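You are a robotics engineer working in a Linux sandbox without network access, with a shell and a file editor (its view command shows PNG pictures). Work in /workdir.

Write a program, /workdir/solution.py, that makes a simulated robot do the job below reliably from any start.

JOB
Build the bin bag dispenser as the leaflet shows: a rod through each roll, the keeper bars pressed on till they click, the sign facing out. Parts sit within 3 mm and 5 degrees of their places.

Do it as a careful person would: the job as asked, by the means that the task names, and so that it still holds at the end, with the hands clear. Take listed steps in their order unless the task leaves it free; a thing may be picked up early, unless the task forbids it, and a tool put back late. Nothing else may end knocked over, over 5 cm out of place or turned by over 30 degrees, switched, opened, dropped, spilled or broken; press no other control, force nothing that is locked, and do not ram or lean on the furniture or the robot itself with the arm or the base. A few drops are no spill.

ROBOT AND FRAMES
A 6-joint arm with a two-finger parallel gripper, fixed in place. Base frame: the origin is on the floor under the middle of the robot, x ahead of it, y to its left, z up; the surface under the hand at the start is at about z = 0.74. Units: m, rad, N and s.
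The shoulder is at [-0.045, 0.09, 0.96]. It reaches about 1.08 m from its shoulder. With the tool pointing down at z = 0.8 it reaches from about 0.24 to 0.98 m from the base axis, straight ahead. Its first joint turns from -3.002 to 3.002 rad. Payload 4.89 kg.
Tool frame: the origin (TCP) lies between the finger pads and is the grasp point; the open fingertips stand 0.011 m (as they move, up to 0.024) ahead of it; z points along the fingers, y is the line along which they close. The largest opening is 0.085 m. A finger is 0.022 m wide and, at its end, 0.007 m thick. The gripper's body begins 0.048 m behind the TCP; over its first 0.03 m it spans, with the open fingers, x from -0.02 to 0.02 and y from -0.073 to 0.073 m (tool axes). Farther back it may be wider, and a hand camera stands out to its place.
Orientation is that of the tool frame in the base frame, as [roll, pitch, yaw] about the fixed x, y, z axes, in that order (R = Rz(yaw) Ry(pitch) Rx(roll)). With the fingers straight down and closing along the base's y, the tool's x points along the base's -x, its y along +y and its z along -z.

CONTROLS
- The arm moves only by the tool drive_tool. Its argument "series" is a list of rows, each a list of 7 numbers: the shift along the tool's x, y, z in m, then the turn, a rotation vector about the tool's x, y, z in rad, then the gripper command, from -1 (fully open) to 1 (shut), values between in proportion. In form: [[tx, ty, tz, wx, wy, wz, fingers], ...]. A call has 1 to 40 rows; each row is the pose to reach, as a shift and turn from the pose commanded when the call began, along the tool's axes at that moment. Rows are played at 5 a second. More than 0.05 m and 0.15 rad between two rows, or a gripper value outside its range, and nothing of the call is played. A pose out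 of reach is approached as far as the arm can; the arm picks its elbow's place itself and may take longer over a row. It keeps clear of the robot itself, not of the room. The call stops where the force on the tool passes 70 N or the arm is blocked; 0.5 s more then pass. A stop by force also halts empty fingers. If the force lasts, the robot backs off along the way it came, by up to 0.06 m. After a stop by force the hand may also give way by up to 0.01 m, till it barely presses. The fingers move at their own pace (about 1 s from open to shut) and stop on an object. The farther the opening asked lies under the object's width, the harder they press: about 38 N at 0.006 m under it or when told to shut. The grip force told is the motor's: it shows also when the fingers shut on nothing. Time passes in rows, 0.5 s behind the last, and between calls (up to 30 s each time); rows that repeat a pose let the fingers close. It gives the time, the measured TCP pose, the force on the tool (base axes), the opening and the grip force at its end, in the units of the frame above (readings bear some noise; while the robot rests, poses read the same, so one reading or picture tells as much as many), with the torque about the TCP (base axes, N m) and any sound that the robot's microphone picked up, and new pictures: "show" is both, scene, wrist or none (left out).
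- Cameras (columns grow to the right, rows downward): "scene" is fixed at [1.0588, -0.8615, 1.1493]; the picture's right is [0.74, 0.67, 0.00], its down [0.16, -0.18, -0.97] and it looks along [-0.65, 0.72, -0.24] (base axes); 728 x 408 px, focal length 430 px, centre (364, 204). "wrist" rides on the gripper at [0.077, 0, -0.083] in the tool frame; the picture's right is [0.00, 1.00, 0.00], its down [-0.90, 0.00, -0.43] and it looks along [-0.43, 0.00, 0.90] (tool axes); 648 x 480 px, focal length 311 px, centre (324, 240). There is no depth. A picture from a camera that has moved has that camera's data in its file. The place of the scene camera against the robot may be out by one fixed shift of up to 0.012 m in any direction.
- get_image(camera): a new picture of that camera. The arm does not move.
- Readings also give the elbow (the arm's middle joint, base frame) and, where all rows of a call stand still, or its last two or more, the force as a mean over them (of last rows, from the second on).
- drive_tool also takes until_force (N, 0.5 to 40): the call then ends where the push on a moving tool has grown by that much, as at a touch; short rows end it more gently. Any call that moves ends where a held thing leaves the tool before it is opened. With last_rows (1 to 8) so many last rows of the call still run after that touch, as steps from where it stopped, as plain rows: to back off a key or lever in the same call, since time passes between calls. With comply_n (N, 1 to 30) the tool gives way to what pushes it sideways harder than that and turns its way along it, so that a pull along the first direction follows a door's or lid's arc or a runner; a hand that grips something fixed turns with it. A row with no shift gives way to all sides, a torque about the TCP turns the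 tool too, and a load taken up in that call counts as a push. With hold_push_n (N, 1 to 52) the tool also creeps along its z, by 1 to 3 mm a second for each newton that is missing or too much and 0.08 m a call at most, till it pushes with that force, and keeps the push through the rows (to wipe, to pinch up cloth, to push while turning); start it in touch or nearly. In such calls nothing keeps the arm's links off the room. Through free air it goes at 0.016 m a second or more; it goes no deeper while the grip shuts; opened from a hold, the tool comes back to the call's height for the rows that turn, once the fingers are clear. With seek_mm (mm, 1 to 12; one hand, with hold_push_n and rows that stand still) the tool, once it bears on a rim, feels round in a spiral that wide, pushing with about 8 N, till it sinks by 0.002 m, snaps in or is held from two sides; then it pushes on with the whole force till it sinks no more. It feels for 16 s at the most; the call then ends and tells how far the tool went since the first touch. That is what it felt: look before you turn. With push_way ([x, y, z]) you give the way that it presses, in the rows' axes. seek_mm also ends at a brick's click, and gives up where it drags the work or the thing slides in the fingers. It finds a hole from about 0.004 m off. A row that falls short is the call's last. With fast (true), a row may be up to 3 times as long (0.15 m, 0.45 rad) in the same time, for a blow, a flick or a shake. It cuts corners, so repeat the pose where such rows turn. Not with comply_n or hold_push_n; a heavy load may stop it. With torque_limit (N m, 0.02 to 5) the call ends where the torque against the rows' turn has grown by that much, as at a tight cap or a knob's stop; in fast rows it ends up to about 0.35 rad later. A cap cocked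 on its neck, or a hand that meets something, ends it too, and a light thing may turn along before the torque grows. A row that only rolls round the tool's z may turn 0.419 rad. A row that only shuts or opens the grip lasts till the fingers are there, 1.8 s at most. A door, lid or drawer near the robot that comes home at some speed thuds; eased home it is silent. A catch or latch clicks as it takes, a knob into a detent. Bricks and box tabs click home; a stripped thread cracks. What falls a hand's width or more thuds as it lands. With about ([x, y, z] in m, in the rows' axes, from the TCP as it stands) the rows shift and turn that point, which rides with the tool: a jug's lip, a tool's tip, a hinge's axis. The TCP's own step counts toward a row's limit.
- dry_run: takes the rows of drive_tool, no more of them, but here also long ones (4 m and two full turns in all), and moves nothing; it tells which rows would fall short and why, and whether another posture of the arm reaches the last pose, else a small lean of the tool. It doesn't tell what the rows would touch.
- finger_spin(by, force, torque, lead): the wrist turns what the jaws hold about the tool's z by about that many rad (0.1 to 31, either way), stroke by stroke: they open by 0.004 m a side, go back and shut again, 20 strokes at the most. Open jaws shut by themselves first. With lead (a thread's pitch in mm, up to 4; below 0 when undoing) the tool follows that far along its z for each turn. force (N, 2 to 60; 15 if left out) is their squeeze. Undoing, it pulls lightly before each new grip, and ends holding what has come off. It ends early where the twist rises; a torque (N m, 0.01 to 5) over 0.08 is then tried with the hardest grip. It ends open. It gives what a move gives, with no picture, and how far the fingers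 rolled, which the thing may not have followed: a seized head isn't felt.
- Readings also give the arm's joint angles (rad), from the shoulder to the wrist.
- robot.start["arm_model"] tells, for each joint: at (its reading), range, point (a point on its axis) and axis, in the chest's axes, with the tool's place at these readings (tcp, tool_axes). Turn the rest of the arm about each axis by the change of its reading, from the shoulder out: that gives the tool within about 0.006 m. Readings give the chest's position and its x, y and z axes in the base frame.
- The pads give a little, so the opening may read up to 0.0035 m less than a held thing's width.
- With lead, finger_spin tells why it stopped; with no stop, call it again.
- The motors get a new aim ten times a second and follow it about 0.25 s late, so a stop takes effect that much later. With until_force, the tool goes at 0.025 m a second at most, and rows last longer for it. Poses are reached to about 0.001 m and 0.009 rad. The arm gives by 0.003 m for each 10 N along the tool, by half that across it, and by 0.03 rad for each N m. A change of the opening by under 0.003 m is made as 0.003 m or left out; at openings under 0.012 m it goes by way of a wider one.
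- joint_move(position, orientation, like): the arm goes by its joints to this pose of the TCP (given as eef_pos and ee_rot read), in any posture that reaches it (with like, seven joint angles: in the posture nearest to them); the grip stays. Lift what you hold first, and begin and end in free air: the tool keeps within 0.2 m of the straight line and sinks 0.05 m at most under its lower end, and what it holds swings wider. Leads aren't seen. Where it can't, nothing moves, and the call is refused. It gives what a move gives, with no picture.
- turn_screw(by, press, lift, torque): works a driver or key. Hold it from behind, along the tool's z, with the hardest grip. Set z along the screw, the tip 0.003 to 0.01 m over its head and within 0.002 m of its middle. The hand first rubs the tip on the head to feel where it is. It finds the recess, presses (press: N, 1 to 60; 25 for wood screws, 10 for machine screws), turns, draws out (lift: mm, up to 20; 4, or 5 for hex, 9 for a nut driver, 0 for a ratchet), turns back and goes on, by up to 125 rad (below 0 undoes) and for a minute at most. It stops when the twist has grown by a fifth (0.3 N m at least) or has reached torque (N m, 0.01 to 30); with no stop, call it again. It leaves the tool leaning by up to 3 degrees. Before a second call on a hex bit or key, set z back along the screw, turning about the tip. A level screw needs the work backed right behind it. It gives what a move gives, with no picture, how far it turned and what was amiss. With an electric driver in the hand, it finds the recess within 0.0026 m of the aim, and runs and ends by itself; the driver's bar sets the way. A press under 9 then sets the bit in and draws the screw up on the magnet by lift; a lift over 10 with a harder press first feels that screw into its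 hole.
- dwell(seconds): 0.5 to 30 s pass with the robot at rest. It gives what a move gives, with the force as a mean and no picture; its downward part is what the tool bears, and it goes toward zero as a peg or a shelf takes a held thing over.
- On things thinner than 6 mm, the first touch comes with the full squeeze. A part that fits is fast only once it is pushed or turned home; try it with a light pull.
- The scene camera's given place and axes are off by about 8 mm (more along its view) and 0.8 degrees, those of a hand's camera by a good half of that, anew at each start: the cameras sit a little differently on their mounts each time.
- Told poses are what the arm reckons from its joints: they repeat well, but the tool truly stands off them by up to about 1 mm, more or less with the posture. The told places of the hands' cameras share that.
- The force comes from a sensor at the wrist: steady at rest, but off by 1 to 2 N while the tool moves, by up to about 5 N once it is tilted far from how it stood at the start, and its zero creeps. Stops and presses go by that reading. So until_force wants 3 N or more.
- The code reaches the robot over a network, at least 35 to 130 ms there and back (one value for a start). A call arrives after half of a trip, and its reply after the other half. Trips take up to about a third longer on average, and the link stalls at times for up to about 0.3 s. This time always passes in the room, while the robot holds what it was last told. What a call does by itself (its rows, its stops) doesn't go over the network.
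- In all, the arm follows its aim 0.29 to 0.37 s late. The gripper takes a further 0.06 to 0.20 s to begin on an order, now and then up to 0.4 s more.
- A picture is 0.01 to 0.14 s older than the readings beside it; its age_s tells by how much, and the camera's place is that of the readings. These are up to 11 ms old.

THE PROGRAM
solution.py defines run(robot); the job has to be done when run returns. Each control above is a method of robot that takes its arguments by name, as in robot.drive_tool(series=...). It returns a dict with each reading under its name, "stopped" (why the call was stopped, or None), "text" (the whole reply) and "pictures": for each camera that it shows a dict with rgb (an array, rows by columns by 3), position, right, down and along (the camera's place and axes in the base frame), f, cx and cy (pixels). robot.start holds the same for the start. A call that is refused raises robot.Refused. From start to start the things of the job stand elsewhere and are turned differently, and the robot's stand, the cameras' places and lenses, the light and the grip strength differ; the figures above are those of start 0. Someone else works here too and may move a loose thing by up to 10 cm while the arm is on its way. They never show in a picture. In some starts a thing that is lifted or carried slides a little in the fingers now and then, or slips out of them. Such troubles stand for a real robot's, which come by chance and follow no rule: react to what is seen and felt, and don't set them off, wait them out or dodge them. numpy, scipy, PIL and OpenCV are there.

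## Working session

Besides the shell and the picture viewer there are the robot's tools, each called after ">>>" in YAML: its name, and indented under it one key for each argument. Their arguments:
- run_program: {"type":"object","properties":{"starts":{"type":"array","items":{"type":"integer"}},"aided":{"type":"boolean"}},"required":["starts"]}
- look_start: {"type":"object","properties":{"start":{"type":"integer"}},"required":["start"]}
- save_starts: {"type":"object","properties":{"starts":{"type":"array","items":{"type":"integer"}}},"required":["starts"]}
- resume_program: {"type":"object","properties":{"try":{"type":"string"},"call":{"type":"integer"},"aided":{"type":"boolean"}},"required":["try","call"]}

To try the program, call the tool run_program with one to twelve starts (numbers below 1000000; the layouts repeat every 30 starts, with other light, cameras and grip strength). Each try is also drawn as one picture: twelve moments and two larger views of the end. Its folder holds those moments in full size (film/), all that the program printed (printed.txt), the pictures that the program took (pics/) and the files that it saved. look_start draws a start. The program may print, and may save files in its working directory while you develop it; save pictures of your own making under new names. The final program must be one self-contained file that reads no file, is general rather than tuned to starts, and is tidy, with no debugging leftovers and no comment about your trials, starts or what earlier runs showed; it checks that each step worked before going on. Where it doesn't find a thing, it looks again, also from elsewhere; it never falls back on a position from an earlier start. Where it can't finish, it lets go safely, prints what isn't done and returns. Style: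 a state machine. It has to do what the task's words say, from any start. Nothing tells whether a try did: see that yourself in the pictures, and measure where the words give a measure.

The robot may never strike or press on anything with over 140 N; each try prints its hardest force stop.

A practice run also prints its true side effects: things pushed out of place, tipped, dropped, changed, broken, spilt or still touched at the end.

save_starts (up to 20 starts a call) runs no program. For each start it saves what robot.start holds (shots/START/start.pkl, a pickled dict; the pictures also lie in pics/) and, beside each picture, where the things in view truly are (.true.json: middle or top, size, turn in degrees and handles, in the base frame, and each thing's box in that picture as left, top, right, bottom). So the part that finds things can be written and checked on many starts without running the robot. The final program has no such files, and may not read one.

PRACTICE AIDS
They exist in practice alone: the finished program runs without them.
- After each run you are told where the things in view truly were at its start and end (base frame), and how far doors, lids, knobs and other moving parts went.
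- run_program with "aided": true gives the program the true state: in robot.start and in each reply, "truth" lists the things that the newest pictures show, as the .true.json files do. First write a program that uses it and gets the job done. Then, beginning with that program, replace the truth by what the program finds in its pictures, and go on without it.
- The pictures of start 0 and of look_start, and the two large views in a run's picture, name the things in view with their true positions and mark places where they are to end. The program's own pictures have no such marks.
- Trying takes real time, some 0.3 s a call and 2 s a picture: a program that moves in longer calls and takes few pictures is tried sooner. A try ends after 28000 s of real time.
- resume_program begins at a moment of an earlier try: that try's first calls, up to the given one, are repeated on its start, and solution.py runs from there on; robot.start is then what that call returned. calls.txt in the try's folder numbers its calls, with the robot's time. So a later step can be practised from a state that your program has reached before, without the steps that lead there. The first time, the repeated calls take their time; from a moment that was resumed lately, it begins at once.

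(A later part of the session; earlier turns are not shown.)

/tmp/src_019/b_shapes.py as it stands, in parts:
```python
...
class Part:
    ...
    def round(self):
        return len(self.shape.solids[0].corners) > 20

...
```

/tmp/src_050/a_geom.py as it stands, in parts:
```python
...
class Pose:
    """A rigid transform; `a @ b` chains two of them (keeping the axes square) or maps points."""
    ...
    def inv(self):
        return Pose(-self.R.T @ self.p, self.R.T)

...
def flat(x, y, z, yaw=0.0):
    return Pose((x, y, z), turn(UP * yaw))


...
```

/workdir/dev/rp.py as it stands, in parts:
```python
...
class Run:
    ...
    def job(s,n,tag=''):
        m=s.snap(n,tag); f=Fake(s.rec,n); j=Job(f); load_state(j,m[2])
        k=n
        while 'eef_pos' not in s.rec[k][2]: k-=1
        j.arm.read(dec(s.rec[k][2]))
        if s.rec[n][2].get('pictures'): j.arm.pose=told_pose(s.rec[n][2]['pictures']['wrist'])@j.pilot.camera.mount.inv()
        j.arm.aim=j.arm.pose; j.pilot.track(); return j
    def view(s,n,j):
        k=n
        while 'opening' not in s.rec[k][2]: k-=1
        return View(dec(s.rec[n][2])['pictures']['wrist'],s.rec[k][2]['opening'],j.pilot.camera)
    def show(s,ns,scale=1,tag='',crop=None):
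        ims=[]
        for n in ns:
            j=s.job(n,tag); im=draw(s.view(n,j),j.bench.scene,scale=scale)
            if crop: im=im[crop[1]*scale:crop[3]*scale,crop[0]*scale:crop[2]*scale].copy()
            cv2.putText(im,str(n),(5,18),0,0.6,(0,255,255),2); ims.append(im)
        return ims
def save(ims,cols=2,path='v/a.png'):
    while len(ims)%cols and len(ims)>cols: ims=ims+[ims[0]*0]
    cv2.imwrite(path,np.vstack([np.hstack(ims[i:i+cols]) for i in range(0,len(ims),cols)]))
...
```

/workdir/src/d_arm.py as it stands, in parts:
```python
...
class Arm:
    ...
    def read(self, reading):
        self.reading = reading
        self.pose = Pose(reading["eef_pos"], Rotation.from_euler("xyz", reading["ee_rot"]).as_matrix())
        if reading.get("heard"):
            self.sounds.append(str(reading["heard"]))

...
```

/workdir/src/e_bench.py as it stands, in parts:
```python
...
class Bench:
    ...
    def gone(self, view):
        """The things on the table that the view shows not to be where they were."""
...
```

>>> run_program:
  starts: [256,260,262,263,264,265]
  aided: true

```text
start 256: the program ran to its end; ended at 1598 s after 664 calls; force stops 0; side effects: none; picture: runs/053_start256/film.png
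truly, at the start (base frame, m): dispenser base middle [0.501, 0.469, 0.752], turned -46.0 degrees; side plate middle [0.633, 0.357, 0.779], turned -45.0 degrees; side plate middle [0.665, 0.325, 0.779], turned -45.0 degrees; rod middle [0.297, 0.695, 0.76], turned -42.0 degrees; black bag roll middle [0.205, 0.793, 0.822], turned 122.0 degrees; rod middle [0.327, 0.668, 0.76], turned -42.0 degrees; green bag roll middle [0.296, 0.879, 0.822], turned -61.0 degrees; rod middle [0.356, 0.641, 0.76], turned -42.0 degrees; blue bag roll middle [0.108, 0.719, 0.822], turned 122.0 degrees; colour sign middle [0.696, 0.293, 0.764], turned -135.0 degrees; keeper bar middle [0.793, 0.15, 0.748], turned 130.0 degrees; keeper bar middle [0.841, 0.326, 0.748], turned -62.0 degrees; plate rack middle [0.665, 0.325, 0.75], turned -45.0 degrees
truly, at the end (base frame, m): dispenser base middle [0.501, 0.469, 0.752], turned -46.0 degrees; side plate middle [0.574, 0.409, 0.781], turned -46.0 degrees; side plate middle [0.443, 0.544, 0.781], turned -46.0 degrees; rod middle [0.682, 0.548, 0.746], turned -151.0 degrees; black bag roll middle [0.65, 0.342, 0.782], turned 135.0 degrees; rod middle [0.56, 0.527, 0.796], turned 43.0 degrees; green bag roll middle [0.506, 0.48, 0.792], turned 44.0 degrees; rod middle [0.505, 0.48, 0.796], turned 44.0 degrees; blue bag roll middle [0.561, 0.527, 0.792], turned -136.0 degrees; colour sign middle [0.697, 0.293, 0.764], turned -135.0 degrees; keeper bar middle [0.793, 0.15, 0.748], turned 130.0 degrees; keeper bar middle [0.841, 0.326, 0.748], turned -62.0 degrees; plate rack middle [0.665, 0.325, 0.75], turned -45.0 degrees
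Setback while trying to lay a roll in the rack: no longer in its place: rod rest.
Setback while trying to lay a roll in the rack: no longer in its place: blue roll.
Setback while trying to hang the roll in its notches: no longer in its place: base.
Setback while trying to hang the roll in its notches: there is no room to put the blue roll down.
Setback while trying to hang the roll in its notches: no longer in its place: base.
Setback while trying to hang the roll in its notches: there is no room to put the blue roll down.
Setback while trying to hang the roll in its notches: no longer in its place: base.
Setback while trying to hang the roll in its notches: there is no room to put the blue roll down.
Setback while trying to hang the roll in its notches: the part has slipped out of the fingers.
Setback while trying to lay a roll in the rack: there is no room to take the black roll.
Setback while trying to lay a roll in the rack: the part has slipped out of the fingers.
Setback while trying to hang the roll in its notches: there is no rod in the black roll.
Setback while trying to thread a rod into the roll: there is no rod to be had.
Not done: black roll, keeper bar, keeper bar, sign.

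start 260: the program ran to its end; ended at 1465 s after 610 calls; force stops 0; side effects: none; picture: runs/053_start260/film.png
truly, at the start (base frame, m): dispenser base middle [0.403, 0.398, 0.752], turned -48.0 degrees; side plate middle [0.469, 0.208, 0.779], turned -55.0 degrees; side plate middle [0.495, 0.172, 0.779], turned -55.0 degrees; rod middle [0.191, 0.553, 0.76], turned -31.0 degrees; black bag roll middle [0.388, 0.725, 0.822], turned 33.0 degrees; rod middle [0.225, 0.532, 0.76], turned -31.0 degrees; green bag roll middle [0.269, 0.801, 0.822], turned 70.0 degrees; rod middle [0.259, 0.512, 0.76], turned -31.0 degrees; blue bag roll middle [0.06, 0.592, 0.822], turned 54.0 degrees; colour sign middle [0.521, 0.135, 0.764], turned -145.0 degrees; keeper bar middle [0.625, 0.144, 0.748], turned -51.0 degrees; keeper bar middle [0.733, 0.15, 0.748], turned -56.0 degrees; rod rest middle [0.226, 0.532, 0.751], turned 59.0 degrees; notepad middle [0.078, 0.778, 0.75], turned -35.0 degrees; slide clicker middle [-0.018, 0.689, 0.749], turned -49.0 degrees; earbud case middle [-0.018, 0.817, 0.751], turned -53.0 degrees
truly, at the end (base frame, m): dispenser base middle [0.403, 0.398, 0.752], turned -48.0 degrees; side plate middle [0.474, 0.334, 0.781], turned -48.0 degrees; side plate middle [0.348, 0.476, 0.781], turned -48.0 degrees; rod middle [0.357, 0.357, 0.796], turned 42.0 degrees; black bag roll middle [0.357, 0.358, 0.792], turned -138.0 degrees; rod middle [0.465, 0.453, 0.796], turned 41.0 degrees; green bag roll middle [0.411, 0.405, 0.792], turned -138.0 degrees; rod middle [0.411, 0.405, 0.796], turned 42.0 degrees; blue bag roll middle [0.464, 0.453, 0.792], turned -139.0 degrees; colour sign middle [0.318, 0.322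, 0.766], turned -49.0 degrees; keeper bar middle [0.348, 0.476, 0.815], turned -49.0 degrees; keeper bar middle [0.474, 0.334, 0.815], turned 132.0 degrees; dispenser leaflet middle [0.62, 0.565, 0.873], turned -45.0 degrees; plate rack middle [0.496, 0.171, 0.75], turned -55.0 degrees; rod rest middle [0.226, 0.532, 0.751], turned 59.0 degrees
Setback while trying to thread a rod into the roll: the blue roll is not in front of the rod.
Setback while trying to thread a rod into the roll: no longer in its place: plate rack.
Setback while trying to hang the roll in its notches: no longer in its place: base.
Setback while trying to hang the roll in its notches: there is no room to put the blue roll down.
Setback while trying to thread a rod into the roll: no longer in its place: rod rest.
Setback while trying to hang the roll in its notches: the plate rack is not where it was.
Setback while trying to hang the roll in its notches: no longer in its place: base.
Setback while trying to hang the roll in its notches: there is no room to put the green roll down.
The dispenser is built.

start 262: the program ran to its end; ended at 1345 s after 559 calls; force stops 0; side effects: none; picture: runs/053_start262/film.png
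truly, at the start (base frame, m): dispenser base middle [0.443, 0.33, 0.752], turned -50.0 degrees; side plate middle [0.527, 0.182, 0.779], turned -48.0 degrees; side plate middle [0.557, 0.149, 0.779], turned -48.0 degrees; rod middle [0.256, 0.502, 0.76], turned -50.0 degrees; black bag roll middle [0.205, 0.636, 0.822], turned -65.0 degrees; rod middle [0.282, 0.471, 0.76], turned -50.0 degrees; green bag roll middle [0.341, 0.79, 0.822], turned 119.0 degrees; rod middle [0.308, 0.441, 0.76], turned -50.0 degrees; blue bag roll middle [0.08, 0.567, 0.822], turned 80.0 degrees; colour sign middle [0.587, 0.116, 0.764], turned -138.0 degrees; keeper bar middle [0.636, 0.069, 0.748], turned -56.0 degrees; keeper bar middle [0.725, 0.013, 0.748], turned 164.0 degrees; rod rest middle [0.283, 0.47, 0.751], turned 40.0 degrees; slide clicker middle [0.018, 0.654, 0.749], turned -49.0 degrees; notepad middle [0.113, 0.742, 0.75], turned -35.0 degrees; earbud case middle [0.018, 0.781, 0.751], turned -53.0 degrees
truly, at the end (base frame, m): dispenser base middle [0.443, 0.33, 0.752], turned -50.0 degrees; side plate middle [0.512, 0.264, 0.781], turned -50.0 degrees; side plate middle [0.39, 0.409, 0.781], turned -50.0 degrees; rod middle [0.45, 0.336, 0.796], turned -140.0 degrees; black bag roll middle [0.396, 0.29, 0.792], turned 40.0 degrees; rod middle [0.506, 0.383, 0.796], turned -140.0 degrees; green bag roll middle [0.45, 0.335, 0.792], turned 40.0 degrees; rod middle [0.396, 0.291, 0.796], turned -140.0 degrees; blue bag roll middle [0.506, 0.382, 0.792], turned 40.0 degrees; colour sign middle [0.356, 0.256, 0.766], turned -50.0 degrees; keeper bar middle [0.39, 0.409, 0.815], turned -50.0 degrees; keeper bar middle [0.512, 0.264, 0.815], turned 130.0 degrees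; plate rack middle [0.56, 0.145, 0.75], turned -48.0 degrees; dispenser leaflet middle [0.562, 0.581, 0.873], turned -48.0 degrees; rod rest middle [0.283, 0.47, 0.751], turned 40.0 degrees
Setback while trying to stand a side plate in its channel: the plate rack is not where it was.
Setback while trying to hang the roll in its notches: no longer in its place: base.
Setback while trying to hang the roll in its notches: there is no room to put the blue roll down.
Setback while trying to lay a roll in the rack: the part has slipped out of the fingers.
Setback while trying to hang the roll in its notches: no longer in its place: base.
Setback while trying to hang the roll in its notches: there is no room to put the green roll down.
Setback while trying to press a keeper bar on: no longer in its place: base.
Setback while trying to press a keeper bar on: no longer in its place: keeper bar.
The dispenser is built.

start 263: the program ran to its end; ended at 1193 s after 545 calls; force stops 0; side effects: none; picture: runs/053_start263/film.png
truly, at the start (base frame, m): dispenser base middle [0.611, 0.414, 0.752], turned -47.0 degrees; side plate middle [0.689, 0.265, 0.779], turned -38.0 degrees; side plate middle [0.724, 0.237, 0.779], turned -38.0 degrees; rod middle [0.372, 0.549, 0.76], turned -36.0 degrees; black bag roll middle [0.269, 0.59, 0.822], turned -135.0 degrees; rod middle [0.404, 0.526, 0.76], turned -36.0 degrees; green bag roll middle [0.369, 0.702, 0.822], turned -28.0 degrees; rod middle [0.437, 0.502, 0.76], turned -36.0 degrees; blue bag roll middle [0.243, 0.717, 0.822], turned -43.0 degrees; colour sign middle [0.759, 0.209, 0.764], turned -128.0 degrees; keeper bar middle [0.81, 0.18, 0.748], turned -45.0 degrees; keeper bar middle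 [0.95, 0.159, 0.748], turned 0.0 degrees; slide clicker middle [0.159, 0.725, 0.749], turned -49.0 degrees; rod rest middle [0.405, 0.525, 0.751], turned 54.0 degrees; travel mouse middle [0.074, 0.774, 0.754], turned -40.0 degrees; notepad middle [0.255, 0.813, 0.75], turned -35.0 degrees
truly, at the end (base frame, m): dispenser base middle [0.611, 0.414, 0.752], turned -47.0 degrees; side plate middle [0.684, 0.352, 0.781], turned -47.0 degrees; side plate middle [0.553, 0.49, 0.781], turned -47.0 degrees; rod middle [0.566, 0.372, 0.796], turned -136.0 degrees; black bag roll middle [0.567, 0.371, 0.792], turned 44.0 degrees; rod middle [0.67, 0.471, 0.796], turned 43.0 degrees; green bag roll middle [0.618, 0.422, 0.792], turned 44.0 degrees; rod middle [0.619, 0.421, 0.796], turned 43.0 degrees; blue bag roll middle [0.671, 0.472, 0.792], turned -137.0 degrees; colour sign middle [0.529, 0.335, 0.766], turned -47.0 degrees; keeper bar middle [0.553, 0.49, 0.815], turned -47.0 degrees; keeper bar middle [0.684, 0.352, 0.815], turned -47.0 degrees; plate rack middle [0.724, 0.237, 0.75], turned -38.0 degrees; dispenser leaflet middle [0.757, 0.622, 0.873], turned -47.0 degrees
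Setback while trying to stand a side plate in its channel: no longer in its place: keeper bar.
Setback while trying to stand a side plate in its channel: the plate rack is not where it was.
Setback while trying to thread a rod into the roll: no longer in its place: plate rack.
Setback while trying to hang the roll in its notches: the plate rack is not where it was.
Setback while trying to hang the roll in its notches: the base is not where it was.
Setback while trying to hang the roll in its notches: there is no room to put the blue roll down.
Setback while trying to press a keeper bar on: the fingers did not shut on the keeper bar.
The dispenser is built.

start 264: the program ran to its end; ended at 610 s after 220 calls; force stops 0; side effects: none; picture: runs/053_start264/film.png
truly, at the start (base frame, m): dispenser base middle [0.512, 0.417, 0.752], turned 51.0 degrees; side plate middle [0.617, 0.257, 0.779], turned -43.0 degrees; side plate middle [0.65, 0.227, 0.779], turned -43.0 degrees; rod middle [0.324, 0.602, 0.76], turned -43.0 degrees; black bag roll middle [0.293, 0.672, 0.822], turned -38.0 degrees; rod middle [0.353, 0.574, 0.76], turned -43.0 degrees; green bag roll middle [0.208, 0.595, 0.822], turned 132.0 degrees; rod middle [0.382, 0.547, 0.76], turned -43.0 degrees; blue bag roll middle [0.408, 0.764, 0.822], turned 83.0 degrees; colour sign middle [0.683, 0.196, 0.764], turned -133.0 degrees; keeper bar middle [0.726, 0.165, 0.748], turned -49.0 degrees; keeper bar middle [0.788, 0.076, 0.748], turned -7.0 degrees; rod rest middle [0.354, 0.574, 0.751], turned 47.0 degrees; plate rack middle [0.65, 0.227, 0.75], turned -43.0 degrees; dispenser leaflet middle [0.67, 0.641, 0.873], turned -46.0 degrees
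truly, at the end (base frame, m): dispenser base middle [0.512, 0.417, 0.752], turned 51.0 degrees; side plate middle [0.564, 0.497, 0.781], turned 51.0 degrees; side plate middle [0.445, 0.35, 0.781], turned 51.0 degrees; rod middle [0.324, 0.602, 0.76], turned -43.0 degrees; black bag roll middle [0.293, 0.672, 0.822], turned -38.0 degrees; rod middle [0.353, 0.574, 0.76], turned -43.0 degrees; green bag roll middle [0.208, 0.595, 0.822], turned 132.0 degrees; rod middle [0.382, 0.547, 0.76], turned -43.0 degrees; blue bag roll middle [0.408, 0.764, 0.822], turned 83.0 degrees; colour sign middle [0.683, 0.196, 0.764], turned -133.0 degrees; keeper bar middle [0.726, 0.165, 0.748], turned -49.0 degrees; keeper bar middle [0.788, 0.076, 0.748], turned -7.0 degrees; rod rest middle [0.354, 0.574, 0.751], turned 47.0 degrees; slide clicker middle [0.088, 0.725, 0.749], turned -49.0 degrees; earbud case middle [0.088, 0.852, 0.751], turned -53.0 degrees; travel mouse middle [0.004, 0.774, 0.754], turned -40.0 degrees
Setback while trying to lay a roll in the rack: no longer in its place: green roll.
Setback while trying to lay a roll in the rack: no longer in its place: blue roll.
Setback while trying to lay a roll in the rack: no longer in its place: green roll.
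Setback while trying to lay a roll in the rack: no longer in its place: blue roll.
Setback while trying to lay a roll in the rack: no longer in its place: green roll.
Setback while trying to lay a roll in the rack: no longer in its place: blue roll.
Setback while trying to lay a roll in the rack: no longer in its place: green roll.
Not done: blue roll, green roll, black roll, keeper bar, keeper bar, sign.

start 265: the program ran to its end; ended at 1099 s after 512 calls; force stops 0; side effects: none; picture: runs/053_start265/film.png
truly, at the start (base frame, m): dispenser base middle [0.551, 0.457, 0.752], turned 138.0 degrees; side plate middle [0.618, 0.289, 0.779], turned -50.0 degrees; side plate middle [0.647, 0.254, 0.779], turned -50.0 degrees; rod middle [0.361, 0.622, 0.76], turned -42.0 degrees; black bag roll middle [0.184, 0.642, 0.822], turned -142.0 degrees; rod middle [0.391, 0.595, 0.76], turned -42.0 degrees; green bag roll middle [0.286, 0.77, 0.822], turned -151.0 degrees; rod middle [0.42, 0.569, 0.76], turned -42.0 degrees; blue bag roll middle [0.437, 0.797, 0.822], turned 50.0 degrees; colour sign middle [0.675, 0.219, 0.764], turned -140.0 degrees; keeper bar middle [0.751, 0.215, 0.748], turned -41.0 degrees; keeper bar middle [0.796, 0.114, 0.748], turned -16.0 degrees; plate rack middle [0.647, 0.254, 0.75], turned -50.0 degrees
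truly, at the end (base frame, m): dispenser base middle [0.551, 0.457, 0.752], turned 138.0 degrees; side plate middle [0.474, 0.514, 0.781], turned -42.0 degrees; side plate middle [0.614, 0.386, 0.781], turned 138.0 degrees; rod middle [0.593, 0.503, 0.796], turned 48.0 degrees; black bag roll middle [0.593, 0.503, 0.792], turned -132.0 degrees; rod middle [0.496, 0.397, 0.796], turned -132.0 degrees; green bag roll middle [0.544, 0.451, 0.792], turned 48.0 degrees; rod middle [0.543, 0.451, 0.796], turned -132.0 degrees; blue bag roll middle [0.496, 0.395, 0.792], turned 48.0 degrees; colour sign middle [0.627, 0.542, 0.766], turned 138.0 degrees; keeper bar middle [0.614, 0.386, 0.815], turned -42.0 degrees; keeper bar middle [0.474, 0.514, 0.815], turned 138.0 degrees; rod rest middle [0.392, 0.594, 0.751], turned 48.0 degrees; dispenser leaflet middle [0.766, 0.615, 0.873], turned -41.0 degrees; plate rack middle [0.646, 0.255, 0.75], turned -50.0 degrees
Setback while trying to stand a side plate in its channel: the base is not where it was.
Setback while trying to stand a side plate in its channel: the plate rack is not where it was.
Setback while trying to thread a rod into the roll: no longer in its place: rod rest.
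Setback while trying to hang the roll in its notches: the base is not where it was.
Setback while trying to hang the roll in its notches: there is no room to put the blue roll down.
Setback while trying to lay a roll in the rack: no longer in its place: green roll.
The dispenser is built.
```

```bash
cd /workdir; dev/lg 53_264 76 150 | cut -c1-150; grep MOVED runs/053_start264/log.txt
```

```text
  gone ['green roll']
!! no longer in its place: green roll
== SEEK 78 t 163.6 cpu 53
  find#86 green roll True 70/88/87 [0.208 0.595 0.823]
  fallen#86 green roll True table [0.208 0.595 0.823] [-0. -1.  0.] err [0.3, -1.0, -0.1] tilt 0
== LAY 86 t 183.8 cpu 59
  seen#88 blue roll True 77/82/71 err [-0.6, -1.0, -0.1] tilt 0
  grip blue roll [ 0.004 -0.055 -0.003] [-0.65  0.38 -0.66] cpu 62
  gone ['green roll']
!! no longer in its place: green roll
== SEEK 90 t 202.8 cpu 62
  find#98 green roll True 70/87/87 [0.208 0.595 0.823]
  fallen#98 green roll True table [0.208 0.595 0.823] [-0. -1.  0.] err [0.3, -1.0, -0.2] tilt 0
== LAY 98 t 222.6 cpu 68
  seen#100 blue roll True 79/81/71 err [-0.7, -1.0, 0.1] tilt 0
  grip blue roll [ 0.004 -0.055 -0.003] [-0.65  0.38 -0.66] cpu 70
  gone ['green roll']
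!! no longer in its place: green roll
== SEEK 102 t 240.7 cpu 71
  find#110 green roll True 70/86/86 [0.208 0.595 0.823]
  fallen#110 green roll True table [0.208 0.595 0.823] [-0. -1.  0.] err [0.3, -1.0, -0.1] tilt 0
== LAY 110 t 260.6 cpu 76
  seen#112 blue roll True 80/81/71 err [-0.4, -1.0, 0.4] tilt 0
!! MOVED#112 blue roll after locate 0.058 1
  grip blue roll [ 0.001 -0.055 -0.005] [-0.13  0.74 -0.66] cpu 78
  gone ['blue roll']
!! no longer in its place: blue roll
== SEEK 114 t 278.2 cpu 78
  find#122 blue roll True 77/88/75 [0.408 0.764 0.823]
  fallen#122 blue roll True table [0.408 0.764 0.823] [ 0. -1.  0.] err [-0.4, -1.0, 0.1] tilt 0
== LAY 122 t 297.5 cpu 83
  seen#124 blue roll True 76/84/71 err [-0.6, -1.0, 0.2] tilt 0
  grip blue roll [ 0.005 -0.055 -0.002] [-0.65  0.38 -0.66] cpu 85
  gone ['green roll']
!! no longer in its place: green roll
== SEEK 126 t 315.1 cpu 86
  find#134 green roll True 69/86/87 [0.208 0.595 0.823]
  fallen#134 green roll True table [0.208 0.595 0.823] [-0. -1.  0.] err [0.3, -1.0, -0.0] tilt 0
== LAY 134 t 335.2 cpu 92
  seen#136 blue roll True 77/89/70 err [-0.7, -1.0, -0.1] tilt 0
!! MOVED#136 blue roll after locate 0.069 -1
  grip blue roll [ 0.004 -0.055 -0.003] [-0.58  0.48 -0.66] cpu 94
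  gone ['blue roll']
!! no longer in its place: blue roll
== SEEK 138 t 352.9 cpu 94
  find#146 blue roll True 75/84/75 [0.408 0.764 0.823]
  fallen#146 blue roll True table [0.408 0.764 0.823] [ 0. -1.  0.] err [-0.4, -1.0, 0.2] tilt 0
== LAY 146 t 372.0 cpu 99
  seen#148 blue roll True 76/84/71 err [-0.8, -1.0, 0.0] tilt 0
  grip blue roll [ 0.005 -0.055 -0.002] [-0.65  0.38 -0.66] cpu 102
  gone ['green roll']
!! no longer in its place: green roll
== SEEK 150 t 389.6 cpu 102
!! MOVED#24 black roll after survey 0.063 -11
!! MOVED#112 blue roll after locate 0.058 1
!! MOVED#136 blue roll after locate 0.069 -1
!! MOVED#172 blue roll after locate 0.069 -4
```

```bash
cd /workdir; dev/lg 53_256 470 670 | cut -c1-150
```

```text
    .471 t=1110.0 19r 5 [0.5747, 0.344, 0.8116] F[-0.4, -0.6, 0.3] o=0.0281 TOUCH 17
== SEEK 476 t 1120.5 cpu 254
  find#484 black roll False  [0.    0.    0.822]
  seen#484 base True 91/96/92 err [-0.2, 1.2, 0.5] tilt 0
  seen#484 plate rack True 85/99/94 err [0.0, 1.1, 0.5] tilt 0
  fallen#484 rod True black roll [0.549 0.335 0.762] [0.24 0.   0.97] err [0.1, 1.1, -0.5] tilt 90
  fallen#484 black roll True heap [0.548 0.336 0.766] [-0.24 -0.    0.97] err [0.9, -1.4, 0.1] tilt 90
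== LAY 484 t 1140.7 cpu 272
  seen#488 black roll True 74/87/87 err [1.0, -1.2, 0.7] tilt 90
  grip black roll [-0.002  0.068  0.009] [ 0.02  0.02 -1.  ] cpu 274
  one#490 black roll True [0.73, 0.97, 0.88] err [0.6, 0.3, 0.7] tilt 90
    .492 t=1178.2 8r 7 [0.499, 0.2867, 0.7736] F[0.0, -1.2, 0.9] o=0.0698
  load#496 black roll 75/66/93 [64.9, 0.8, 32.3] pitch -22.8 slope 21.4 err [0.4, -1.3, 6.3] tilt 66
    .497 t=1193.7 33r  [0.634, 0.3573, 0.9801] F[-0.2, -1.3, 0.5] o=0.0086 STOP stopped in row 21: the held thing left the tool; the command
!! the part has slipped out of the fingers
== SEEK 498 t 1195.1 cpu 280
  find#506 black roll False  [0.    0.    0.822]
  seen#506 plate rack True 96/98/88 err [-0.2, 1.2, 0.5] tilt 0
  seen#506 base True 84/95/94 err [0.0, 1.5, 0.5] tilt 0
  fallen#506 rod False black roll [0.65  0.351 0.781] [-0.41  0.01  0.91] err [43.7, -171.7, 40.9] tilt 99
  fallen#506 black roll True heap [0.651 0.351 0.785] [ 0.41 -0.01  0.91] err [-0.0, -0.8, 0.5] tilt 90
== LAY 506 t 1213.2 cpu 293
  seen#510 black roll True 84/81/88 err [0.3, -1.0, 0.3] tilt 90
  grip black roll [0.004 0.    0.008] [ 0.  0. -1.] cpu 294
  one#512 black roll True [0.9, 0.57, 0.89] err [1.0, -1.6, -0.0] tilt 90
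    .514 t=1243.8 8r 7 [0.6508, 0.3518, 0.7941] F[0.1, -1.7, 0.9] o=0.0698
  load#518 black roll 96/66/87 [-0.8, -0.1, 6.8] pitch -0.7 slope 0.4 err [1.6, -1.2, 0.9] tilt 90
  load#520 black roll 95/58/89 [-0.7, -0.1, 7.8] pitch -0.4 slope -0.3 err [0.2, 0.4, 1.4] tilt 91
  one#520 plate rack True [1.0, 1.0, 0.85] err [-0.3, 1.1, 0.5] tilt 0
    .522 t=1263.3 11r 4.5 [0.6493, 0.3416, 0.7904] F[0.1, -1.1, -1.2] o=0.05 TOUCH 11
  seen#527 plate rack True 100/100/88 err [-0.7, 1.1, 0.5] tilt 0
  seen#527 black roll True 100/100/86 err [-0.6, 1.2, 0.3] tilt 90
== CENTRE 527 t 1269.8 cpu 301
  seen#529 plate rack True 98/100/88 err [-0.4, 1.0, 0.5] tilt 0
  seen#529 black roll True 100/100/86 err [-0.3, 1.0, 0.3] tilt 90
  pushrod#529 False at 0.3
    .531 t=1282.1 11r 4 [0.5164, 0.2088, 0.7904] F[0.5, -1.4, 0.5] o=0.0
    .532 t=1286.0 16r 8 [0.5589, 0.2524, 0.7904] F[-0.1, -1.5, 0.4] o=0.0
  pushrod#535 True at 0.6
  seen#537 plate rack True 96/100/88 err [-0.5, 1.1, 0.5] tilt 0
  seen#537 black roll True 100/100/87 err [-0.5, 1.1, 0.3] tilt 90
== HANG 537 t 1296.2 cpu 303
  seen#539 plate rack True 96/100/88 err [-0.4, 1.1, 0.5] tilt 0
  seen#539 black roll True 100/100/88 err [-0.4, 1.1, 0.3] tilt 90
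  grip black roll [0.    0.    0.012] [ 0.  0. -1.] cpu 304
  one#541 plate rack True [0.83, 0.7, 0.89] err [-0.3, 1.0, 0.5] tilt 0
    .543 t=1306.0 8r 7 [0.6509, 0.3428, 0.7945] F[0.0, -1.5, 0.5] o=0.0619
  load#547 black roll 100/51/89 [0.5, -0.1, 12.2] pitch 0.4 slope -0.3 err [0.2, 0.6, 0.7] tilt 90
  load#549 black roll 90/61/93 [1.1, -0.0, 10.5] pitch -0.7 slope 0.8 err [1.3, 0.2, 2.8] tilt 90
  one#549 base True [0.74, 0.54, 0.93] err [-0.3, 1.9, 0.5] tilt 0
  load#551 black roll 76/63/93 [1.1, -0.1, 10.9] pitch -0.7 slope 0.1 err [0.8, -0.3, 2.5] tilt 91
  one#551 base True [0.49, 0.32, 0.9] err [1.4, 1.8, 0.5] tilt 0
    .553 t=1330.2 9r 5 [0.4577, 0.427, 0.8079] F[0.1, -1.2, -0.7] o=0.0504
    .554 t=1332.3 7r 4 [0.458, 0.4269, 0.7948] F[0.0, -1.5, -0.5] o=0.0504
!! there is no rod in the black roll
== LAY 557 t 1335.1 cpu 323
  load#559 black roll 66/60/86 [1.1, -0.0, 11.4] pitch -0.6 slope -0.3 err [-0.1, -0.1, 1.1] tilt 91
  one#559 plate rack True [1.0, 1.0, 0.86] err [-0.3, 0.8, 0.5] tilt 0
    .561 t=1359.6 11r 4.5 [0.6505, 0.3432, 0.8022] F[-0.1, -1.4, 0.3] o=0.05 TOUCH 9
  seen#566 plate rack True 94/100/87 err [-0.5, 1.3, 0.5] tilt 0
  seen#566 black roll True 100/100/86 err [-0.4, 0.8, 0.3] tilt 90
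== SEEK 566 t 1366.0 cpu 332
  fallen#574 rod False black roll [0.651 0.343 0.778] [-0. -0.  1.] err [-199.9, -6.6, -18.6] tilt 90
  fallen#582 rod False black roll [0.651 0.343 0.778] [-0. -0.  1.] err [-199.9, -6.6, -18.6] tilt 90
  fallen#598 rod False black roll [0.651 0.343 0.778] [-0. -0.  1.] err [-199.9, -6.6, -18.6] tilt 90
== SEEK 598 t 1437.1 cpu 349
  fallen#606 rod False black roll [0.651 0.343 0.778] [-0. -0.  1.] err [-199.9, -6.6, -18.6] tilt 90
  fallen#614 rod False black roll [0.651 0.343 0.778] [-0. -0.  1.] err [-199.9, -6.6, -18.6] tilt 90
  fallen#630 rod False black roll [0.651 0.343 0.778] [-0. -0.  1.] err [-199.9, -6.6, -18.6] tilt 90
== SEEK 630 t 1514.2 cpu 366
  fallen#638 rod False black roll [0.651 0.343 0.778] [-0. -0.  1.] err [-199.9, -6.6, -18.6] tilt 90
  fallen#646 rod False black roll [0.651 0.343 0.778] [-0. -0.  1.] err [-199.9, -6.6, -18.6] tilt 90
  fallen#662 rod False black roll [0.651 0.343 0.778] [-0. -0.  1.] err [-199.9, -6.6, -18.6] tilt 90
== THREAD 662 t 1589.8 cpu 382
!! there is no rod to be had
== THREAD 662 t 1589.8 cpu 382
!! there is no rod to be had
== THREAD 662 t 1589.8 cpu 382
!! there is no rod to be had
== THREAD 662 t 1589.8 cpu 382
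!! there is no rod to be had
== THREAD 662 t 1589.8 cpu 382
!! there is no rod to be had
== THREAD 662 t 1589.8 cpu 382
!! there is no rod to be had
== THREAD 662 t 1589.8 cpu 382
!! there is no rod to be had
== THREAD 662 t 1589.8 cpu 382
!! there is no rod to be had
== THREAD 662 t 1589.8 cpu 382
!! there is no rod to be had
== THREAD 662 t 1589.8 cpu 382
!! there is no rod to be had
== THREAD 662 t 1589.8 cpu 382
!! there is no rod to be had
== THREAD 662 t 1589.8 cpu 382
VERDICT 11 side 1.4, side 0.8, rod 133.7(68.9), black 211.2(194.9), rod 1.0(-0.7), green 4.6(-4.4), rod 5.2(-5.1), blue 1.5(-0.0), colour 294.4, keepe
```

```bash
cd /workdir; cat > /tmp/t2.py <<'E'
exec(open('dev/rp.py').read().split("if __name__")[0])
r=Run('53_264'); ims=r.show([90,94],tag='==')
j=r.job(86,'== LAY')
for k in (80,82,84,86,88,90): print(k,[p.name for p in j.bench.gone(r.view(k,j))])
r=Run('53_256')
B=flat(0.501,0.469,0,math.radians(-46))@Pose((0,0.01,0)); last=None
for k in range(330,662):
    l=r.rec[k][2]
    if l.get('pictures'):
        ts=l.get('truth') or []
        g=[round((B.inv()@np.array(t['centre']))[0]*1000) for t in ts if t['name'] in('green bag roll','rod') and abs((B.inv()@np.array(t['centre']))[1])<0.01 and abs(t['centre'][2]-.794)<.005]
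        if len(g)==2 and g!=last: print(k,g); last=g
ims+=r.show([570,578,580,582],tag='fallen')
save(ims)
E
python /tmp/t2.py;  dev/lg 53_256 395 470 | cut -c1-150
```

```text
80 ['black roll']
82 []
84 ['black roll']
86 ['black roll']
88 []
90 ['green roll']
375 [-1, -2]
389 [-1, 0]
478 [-1, -1]
500 [-4, -5]
    .395 t=921.4 8r 7 [0.2107, 0.7927, 0.876] F[-0.6, 0.5, -0.7] o=0.0706
  load#399 black roll 90/87/82 [-37.1, -0.1, 38.3] pitch 40.6 slope -89.5 err [1.6, -1.2, 0.1] tilt 0
  load#401 black roll 75/85/72 [-36.9, 0.3, 40.3] pitch 43.7 slope -3.3 err [-0.6, -0.7, 3.1] tilt 85
  one#401 plate rack True [0.99, 1.0, 0.98] err [-0.5, 0.8, 0.5] tilt 0
    .403 t=939.3 11r 4.5 [0.5965, 0.2894, 0.7874] F[-1.4, -0.8, 0.7] o=0.0511 TOUCH 11
  seen#408 plate rack True 91/100/88 err [-0.7, 1.0, 0.5] tilt 0
  seen#408 black roll True 100/100/86 err [-0.6, 1.1, 0.3] tilt 90
== THREAD 408 t 947.5 cpu 209
  seen#410 rod rest True 76/80/68 err [0.9, -0.8, 0.5] tilt 0
  one#412 rod rest True [0.43, 0.95, 0.92] err [0.6, -0.6, 0.5] tilt 0
    .414 t=959.3 8r 7 [0.2696, 0.6598, 0.7779] F[-0.7, -0.9, 0.2] o=0.022
  load#418 rod 60/85/98 [-29.8, 0.1, 37.7] pitch 29.8 slope -0.1 err [-0.5, 0.0, 0.9] tilt 90
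  seen#420 plate rack True 92/100/85 err [-0.7, 0.8, 0.5] tilt 0
  seen#420 black roll True 98/100/87 err [-0.7, 0.9, 0.3] tilt 90
  load#423 rod 86/71/93 [-30.3, 0.3, 38.7] pitch 29.5 slope 0.7 err [0.8, 1.1, 0.0] tilt 90
  load#425 rod 89/71/93 [-30.2, 0.2, 38.3] pitch 29.6 slope 0.1 err [0.7, 0.5, 0.7] tilt 90
    .427 t=981.9 8r 6 [0.4823, 0.1716, 0.7998] F[-1.0, -1.0, -0.3] o=0.0119
  pushed False
    .429 t=984.6 9r 6 [0.5075, 0.196, 0.8001] F[-1.0, -1.6, -0.7] o=0.0119
  pushed False
    .431 t=989.2 19r 8 [0.5597, 0.2481, 0.8002] F[-0.6, -1.7, -1.2] o=0.0119
== CENTRE 434 t 993.0 cpu 214
  seen#436 plate rack True 87/100/88 err [-0.7, 1.2, 0.5] tilt 0
  seen#436 black roll True 100/100/85 err [-0.7, 1.3, 0.3] tilt 90
    .438 t=1006.5 10r 4 [0.4806, 0.1734, 0.79] F[0.0, -0.1, 0.8] o=0.0
    .439 t=1011.8 23r 8 [0.5448, 0.2385, 0.7896] F[-0.5, -0.8, 0.3] o=0.0
  pushrod#442 True at 0.3
  seen#444 plate rack True 89/100/89 err [-0.6, 1.3, 0.5] tilt 0
  seen#444 black roll True 100/100/86 err [0.1, 0.6, 0.3] tilt 90
== HANG 444 t 1022.2 cpu 217
  seen#446 plate rack True 87/100/89 err [-0.7, 1.2, 0.5] tilt 0
  seen#446 black roll True 100/100/84 err [0.0, 0.6, 0.3] tilt 90
  grip black roll [0.    0.    0.012] [ 0.  0. -1.] cpu 217
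  one#448 plate rack True [0.84, 0.64, 0.91] err [-0.4, 1.1, 0.5] tilt 0
    .450 t=1031.6 8r 7 [0.6366, 0.329, 0.7941] F[0.0, -1.2, 0.9] o=0.0623
    .453 t=1036.2 4r  [0.6366, 0.3288, 0.8543] F[-0.1, -0.4, 0.3] o=0.032 STOP stopped in row 4: the held thing left the tool; the commande
!! the part has slipped out of the fingers
== SEEK 456 t 1040.6 cpu 218
  find#464 black roll False  [0.    0.    0.822]
  seen#464 base True 75/92/87 err [-0.3, 1.3, 0.5] tilt 0
  seen#464 plate rack True 67/97/92 err [-0.1, 1.2, 0.5] tilt 0
  fallen#464 rod True black roll [0.593 0.374 0.76 ] [ 0.13 -0.    0.99] err [2.3, -1.8, -1.1] tilt 90
  fallen#464 black roll True heap [0.593 0.373 0.765] [-0.13  0.    0.99] err [-1.0, 0.8, -0.5] tilt 90
== LAY 464 t 1060.0 cpu 236
  seen#468 black roll True 75/85/87 err [-1.4, 0.8, -0.0] tilt 90
!! there is no room to take the black roll
  one#470 black roll True [0.57, 0.62, 0.88] err [-0.2, 0.4, 0.2] tilt 90
```

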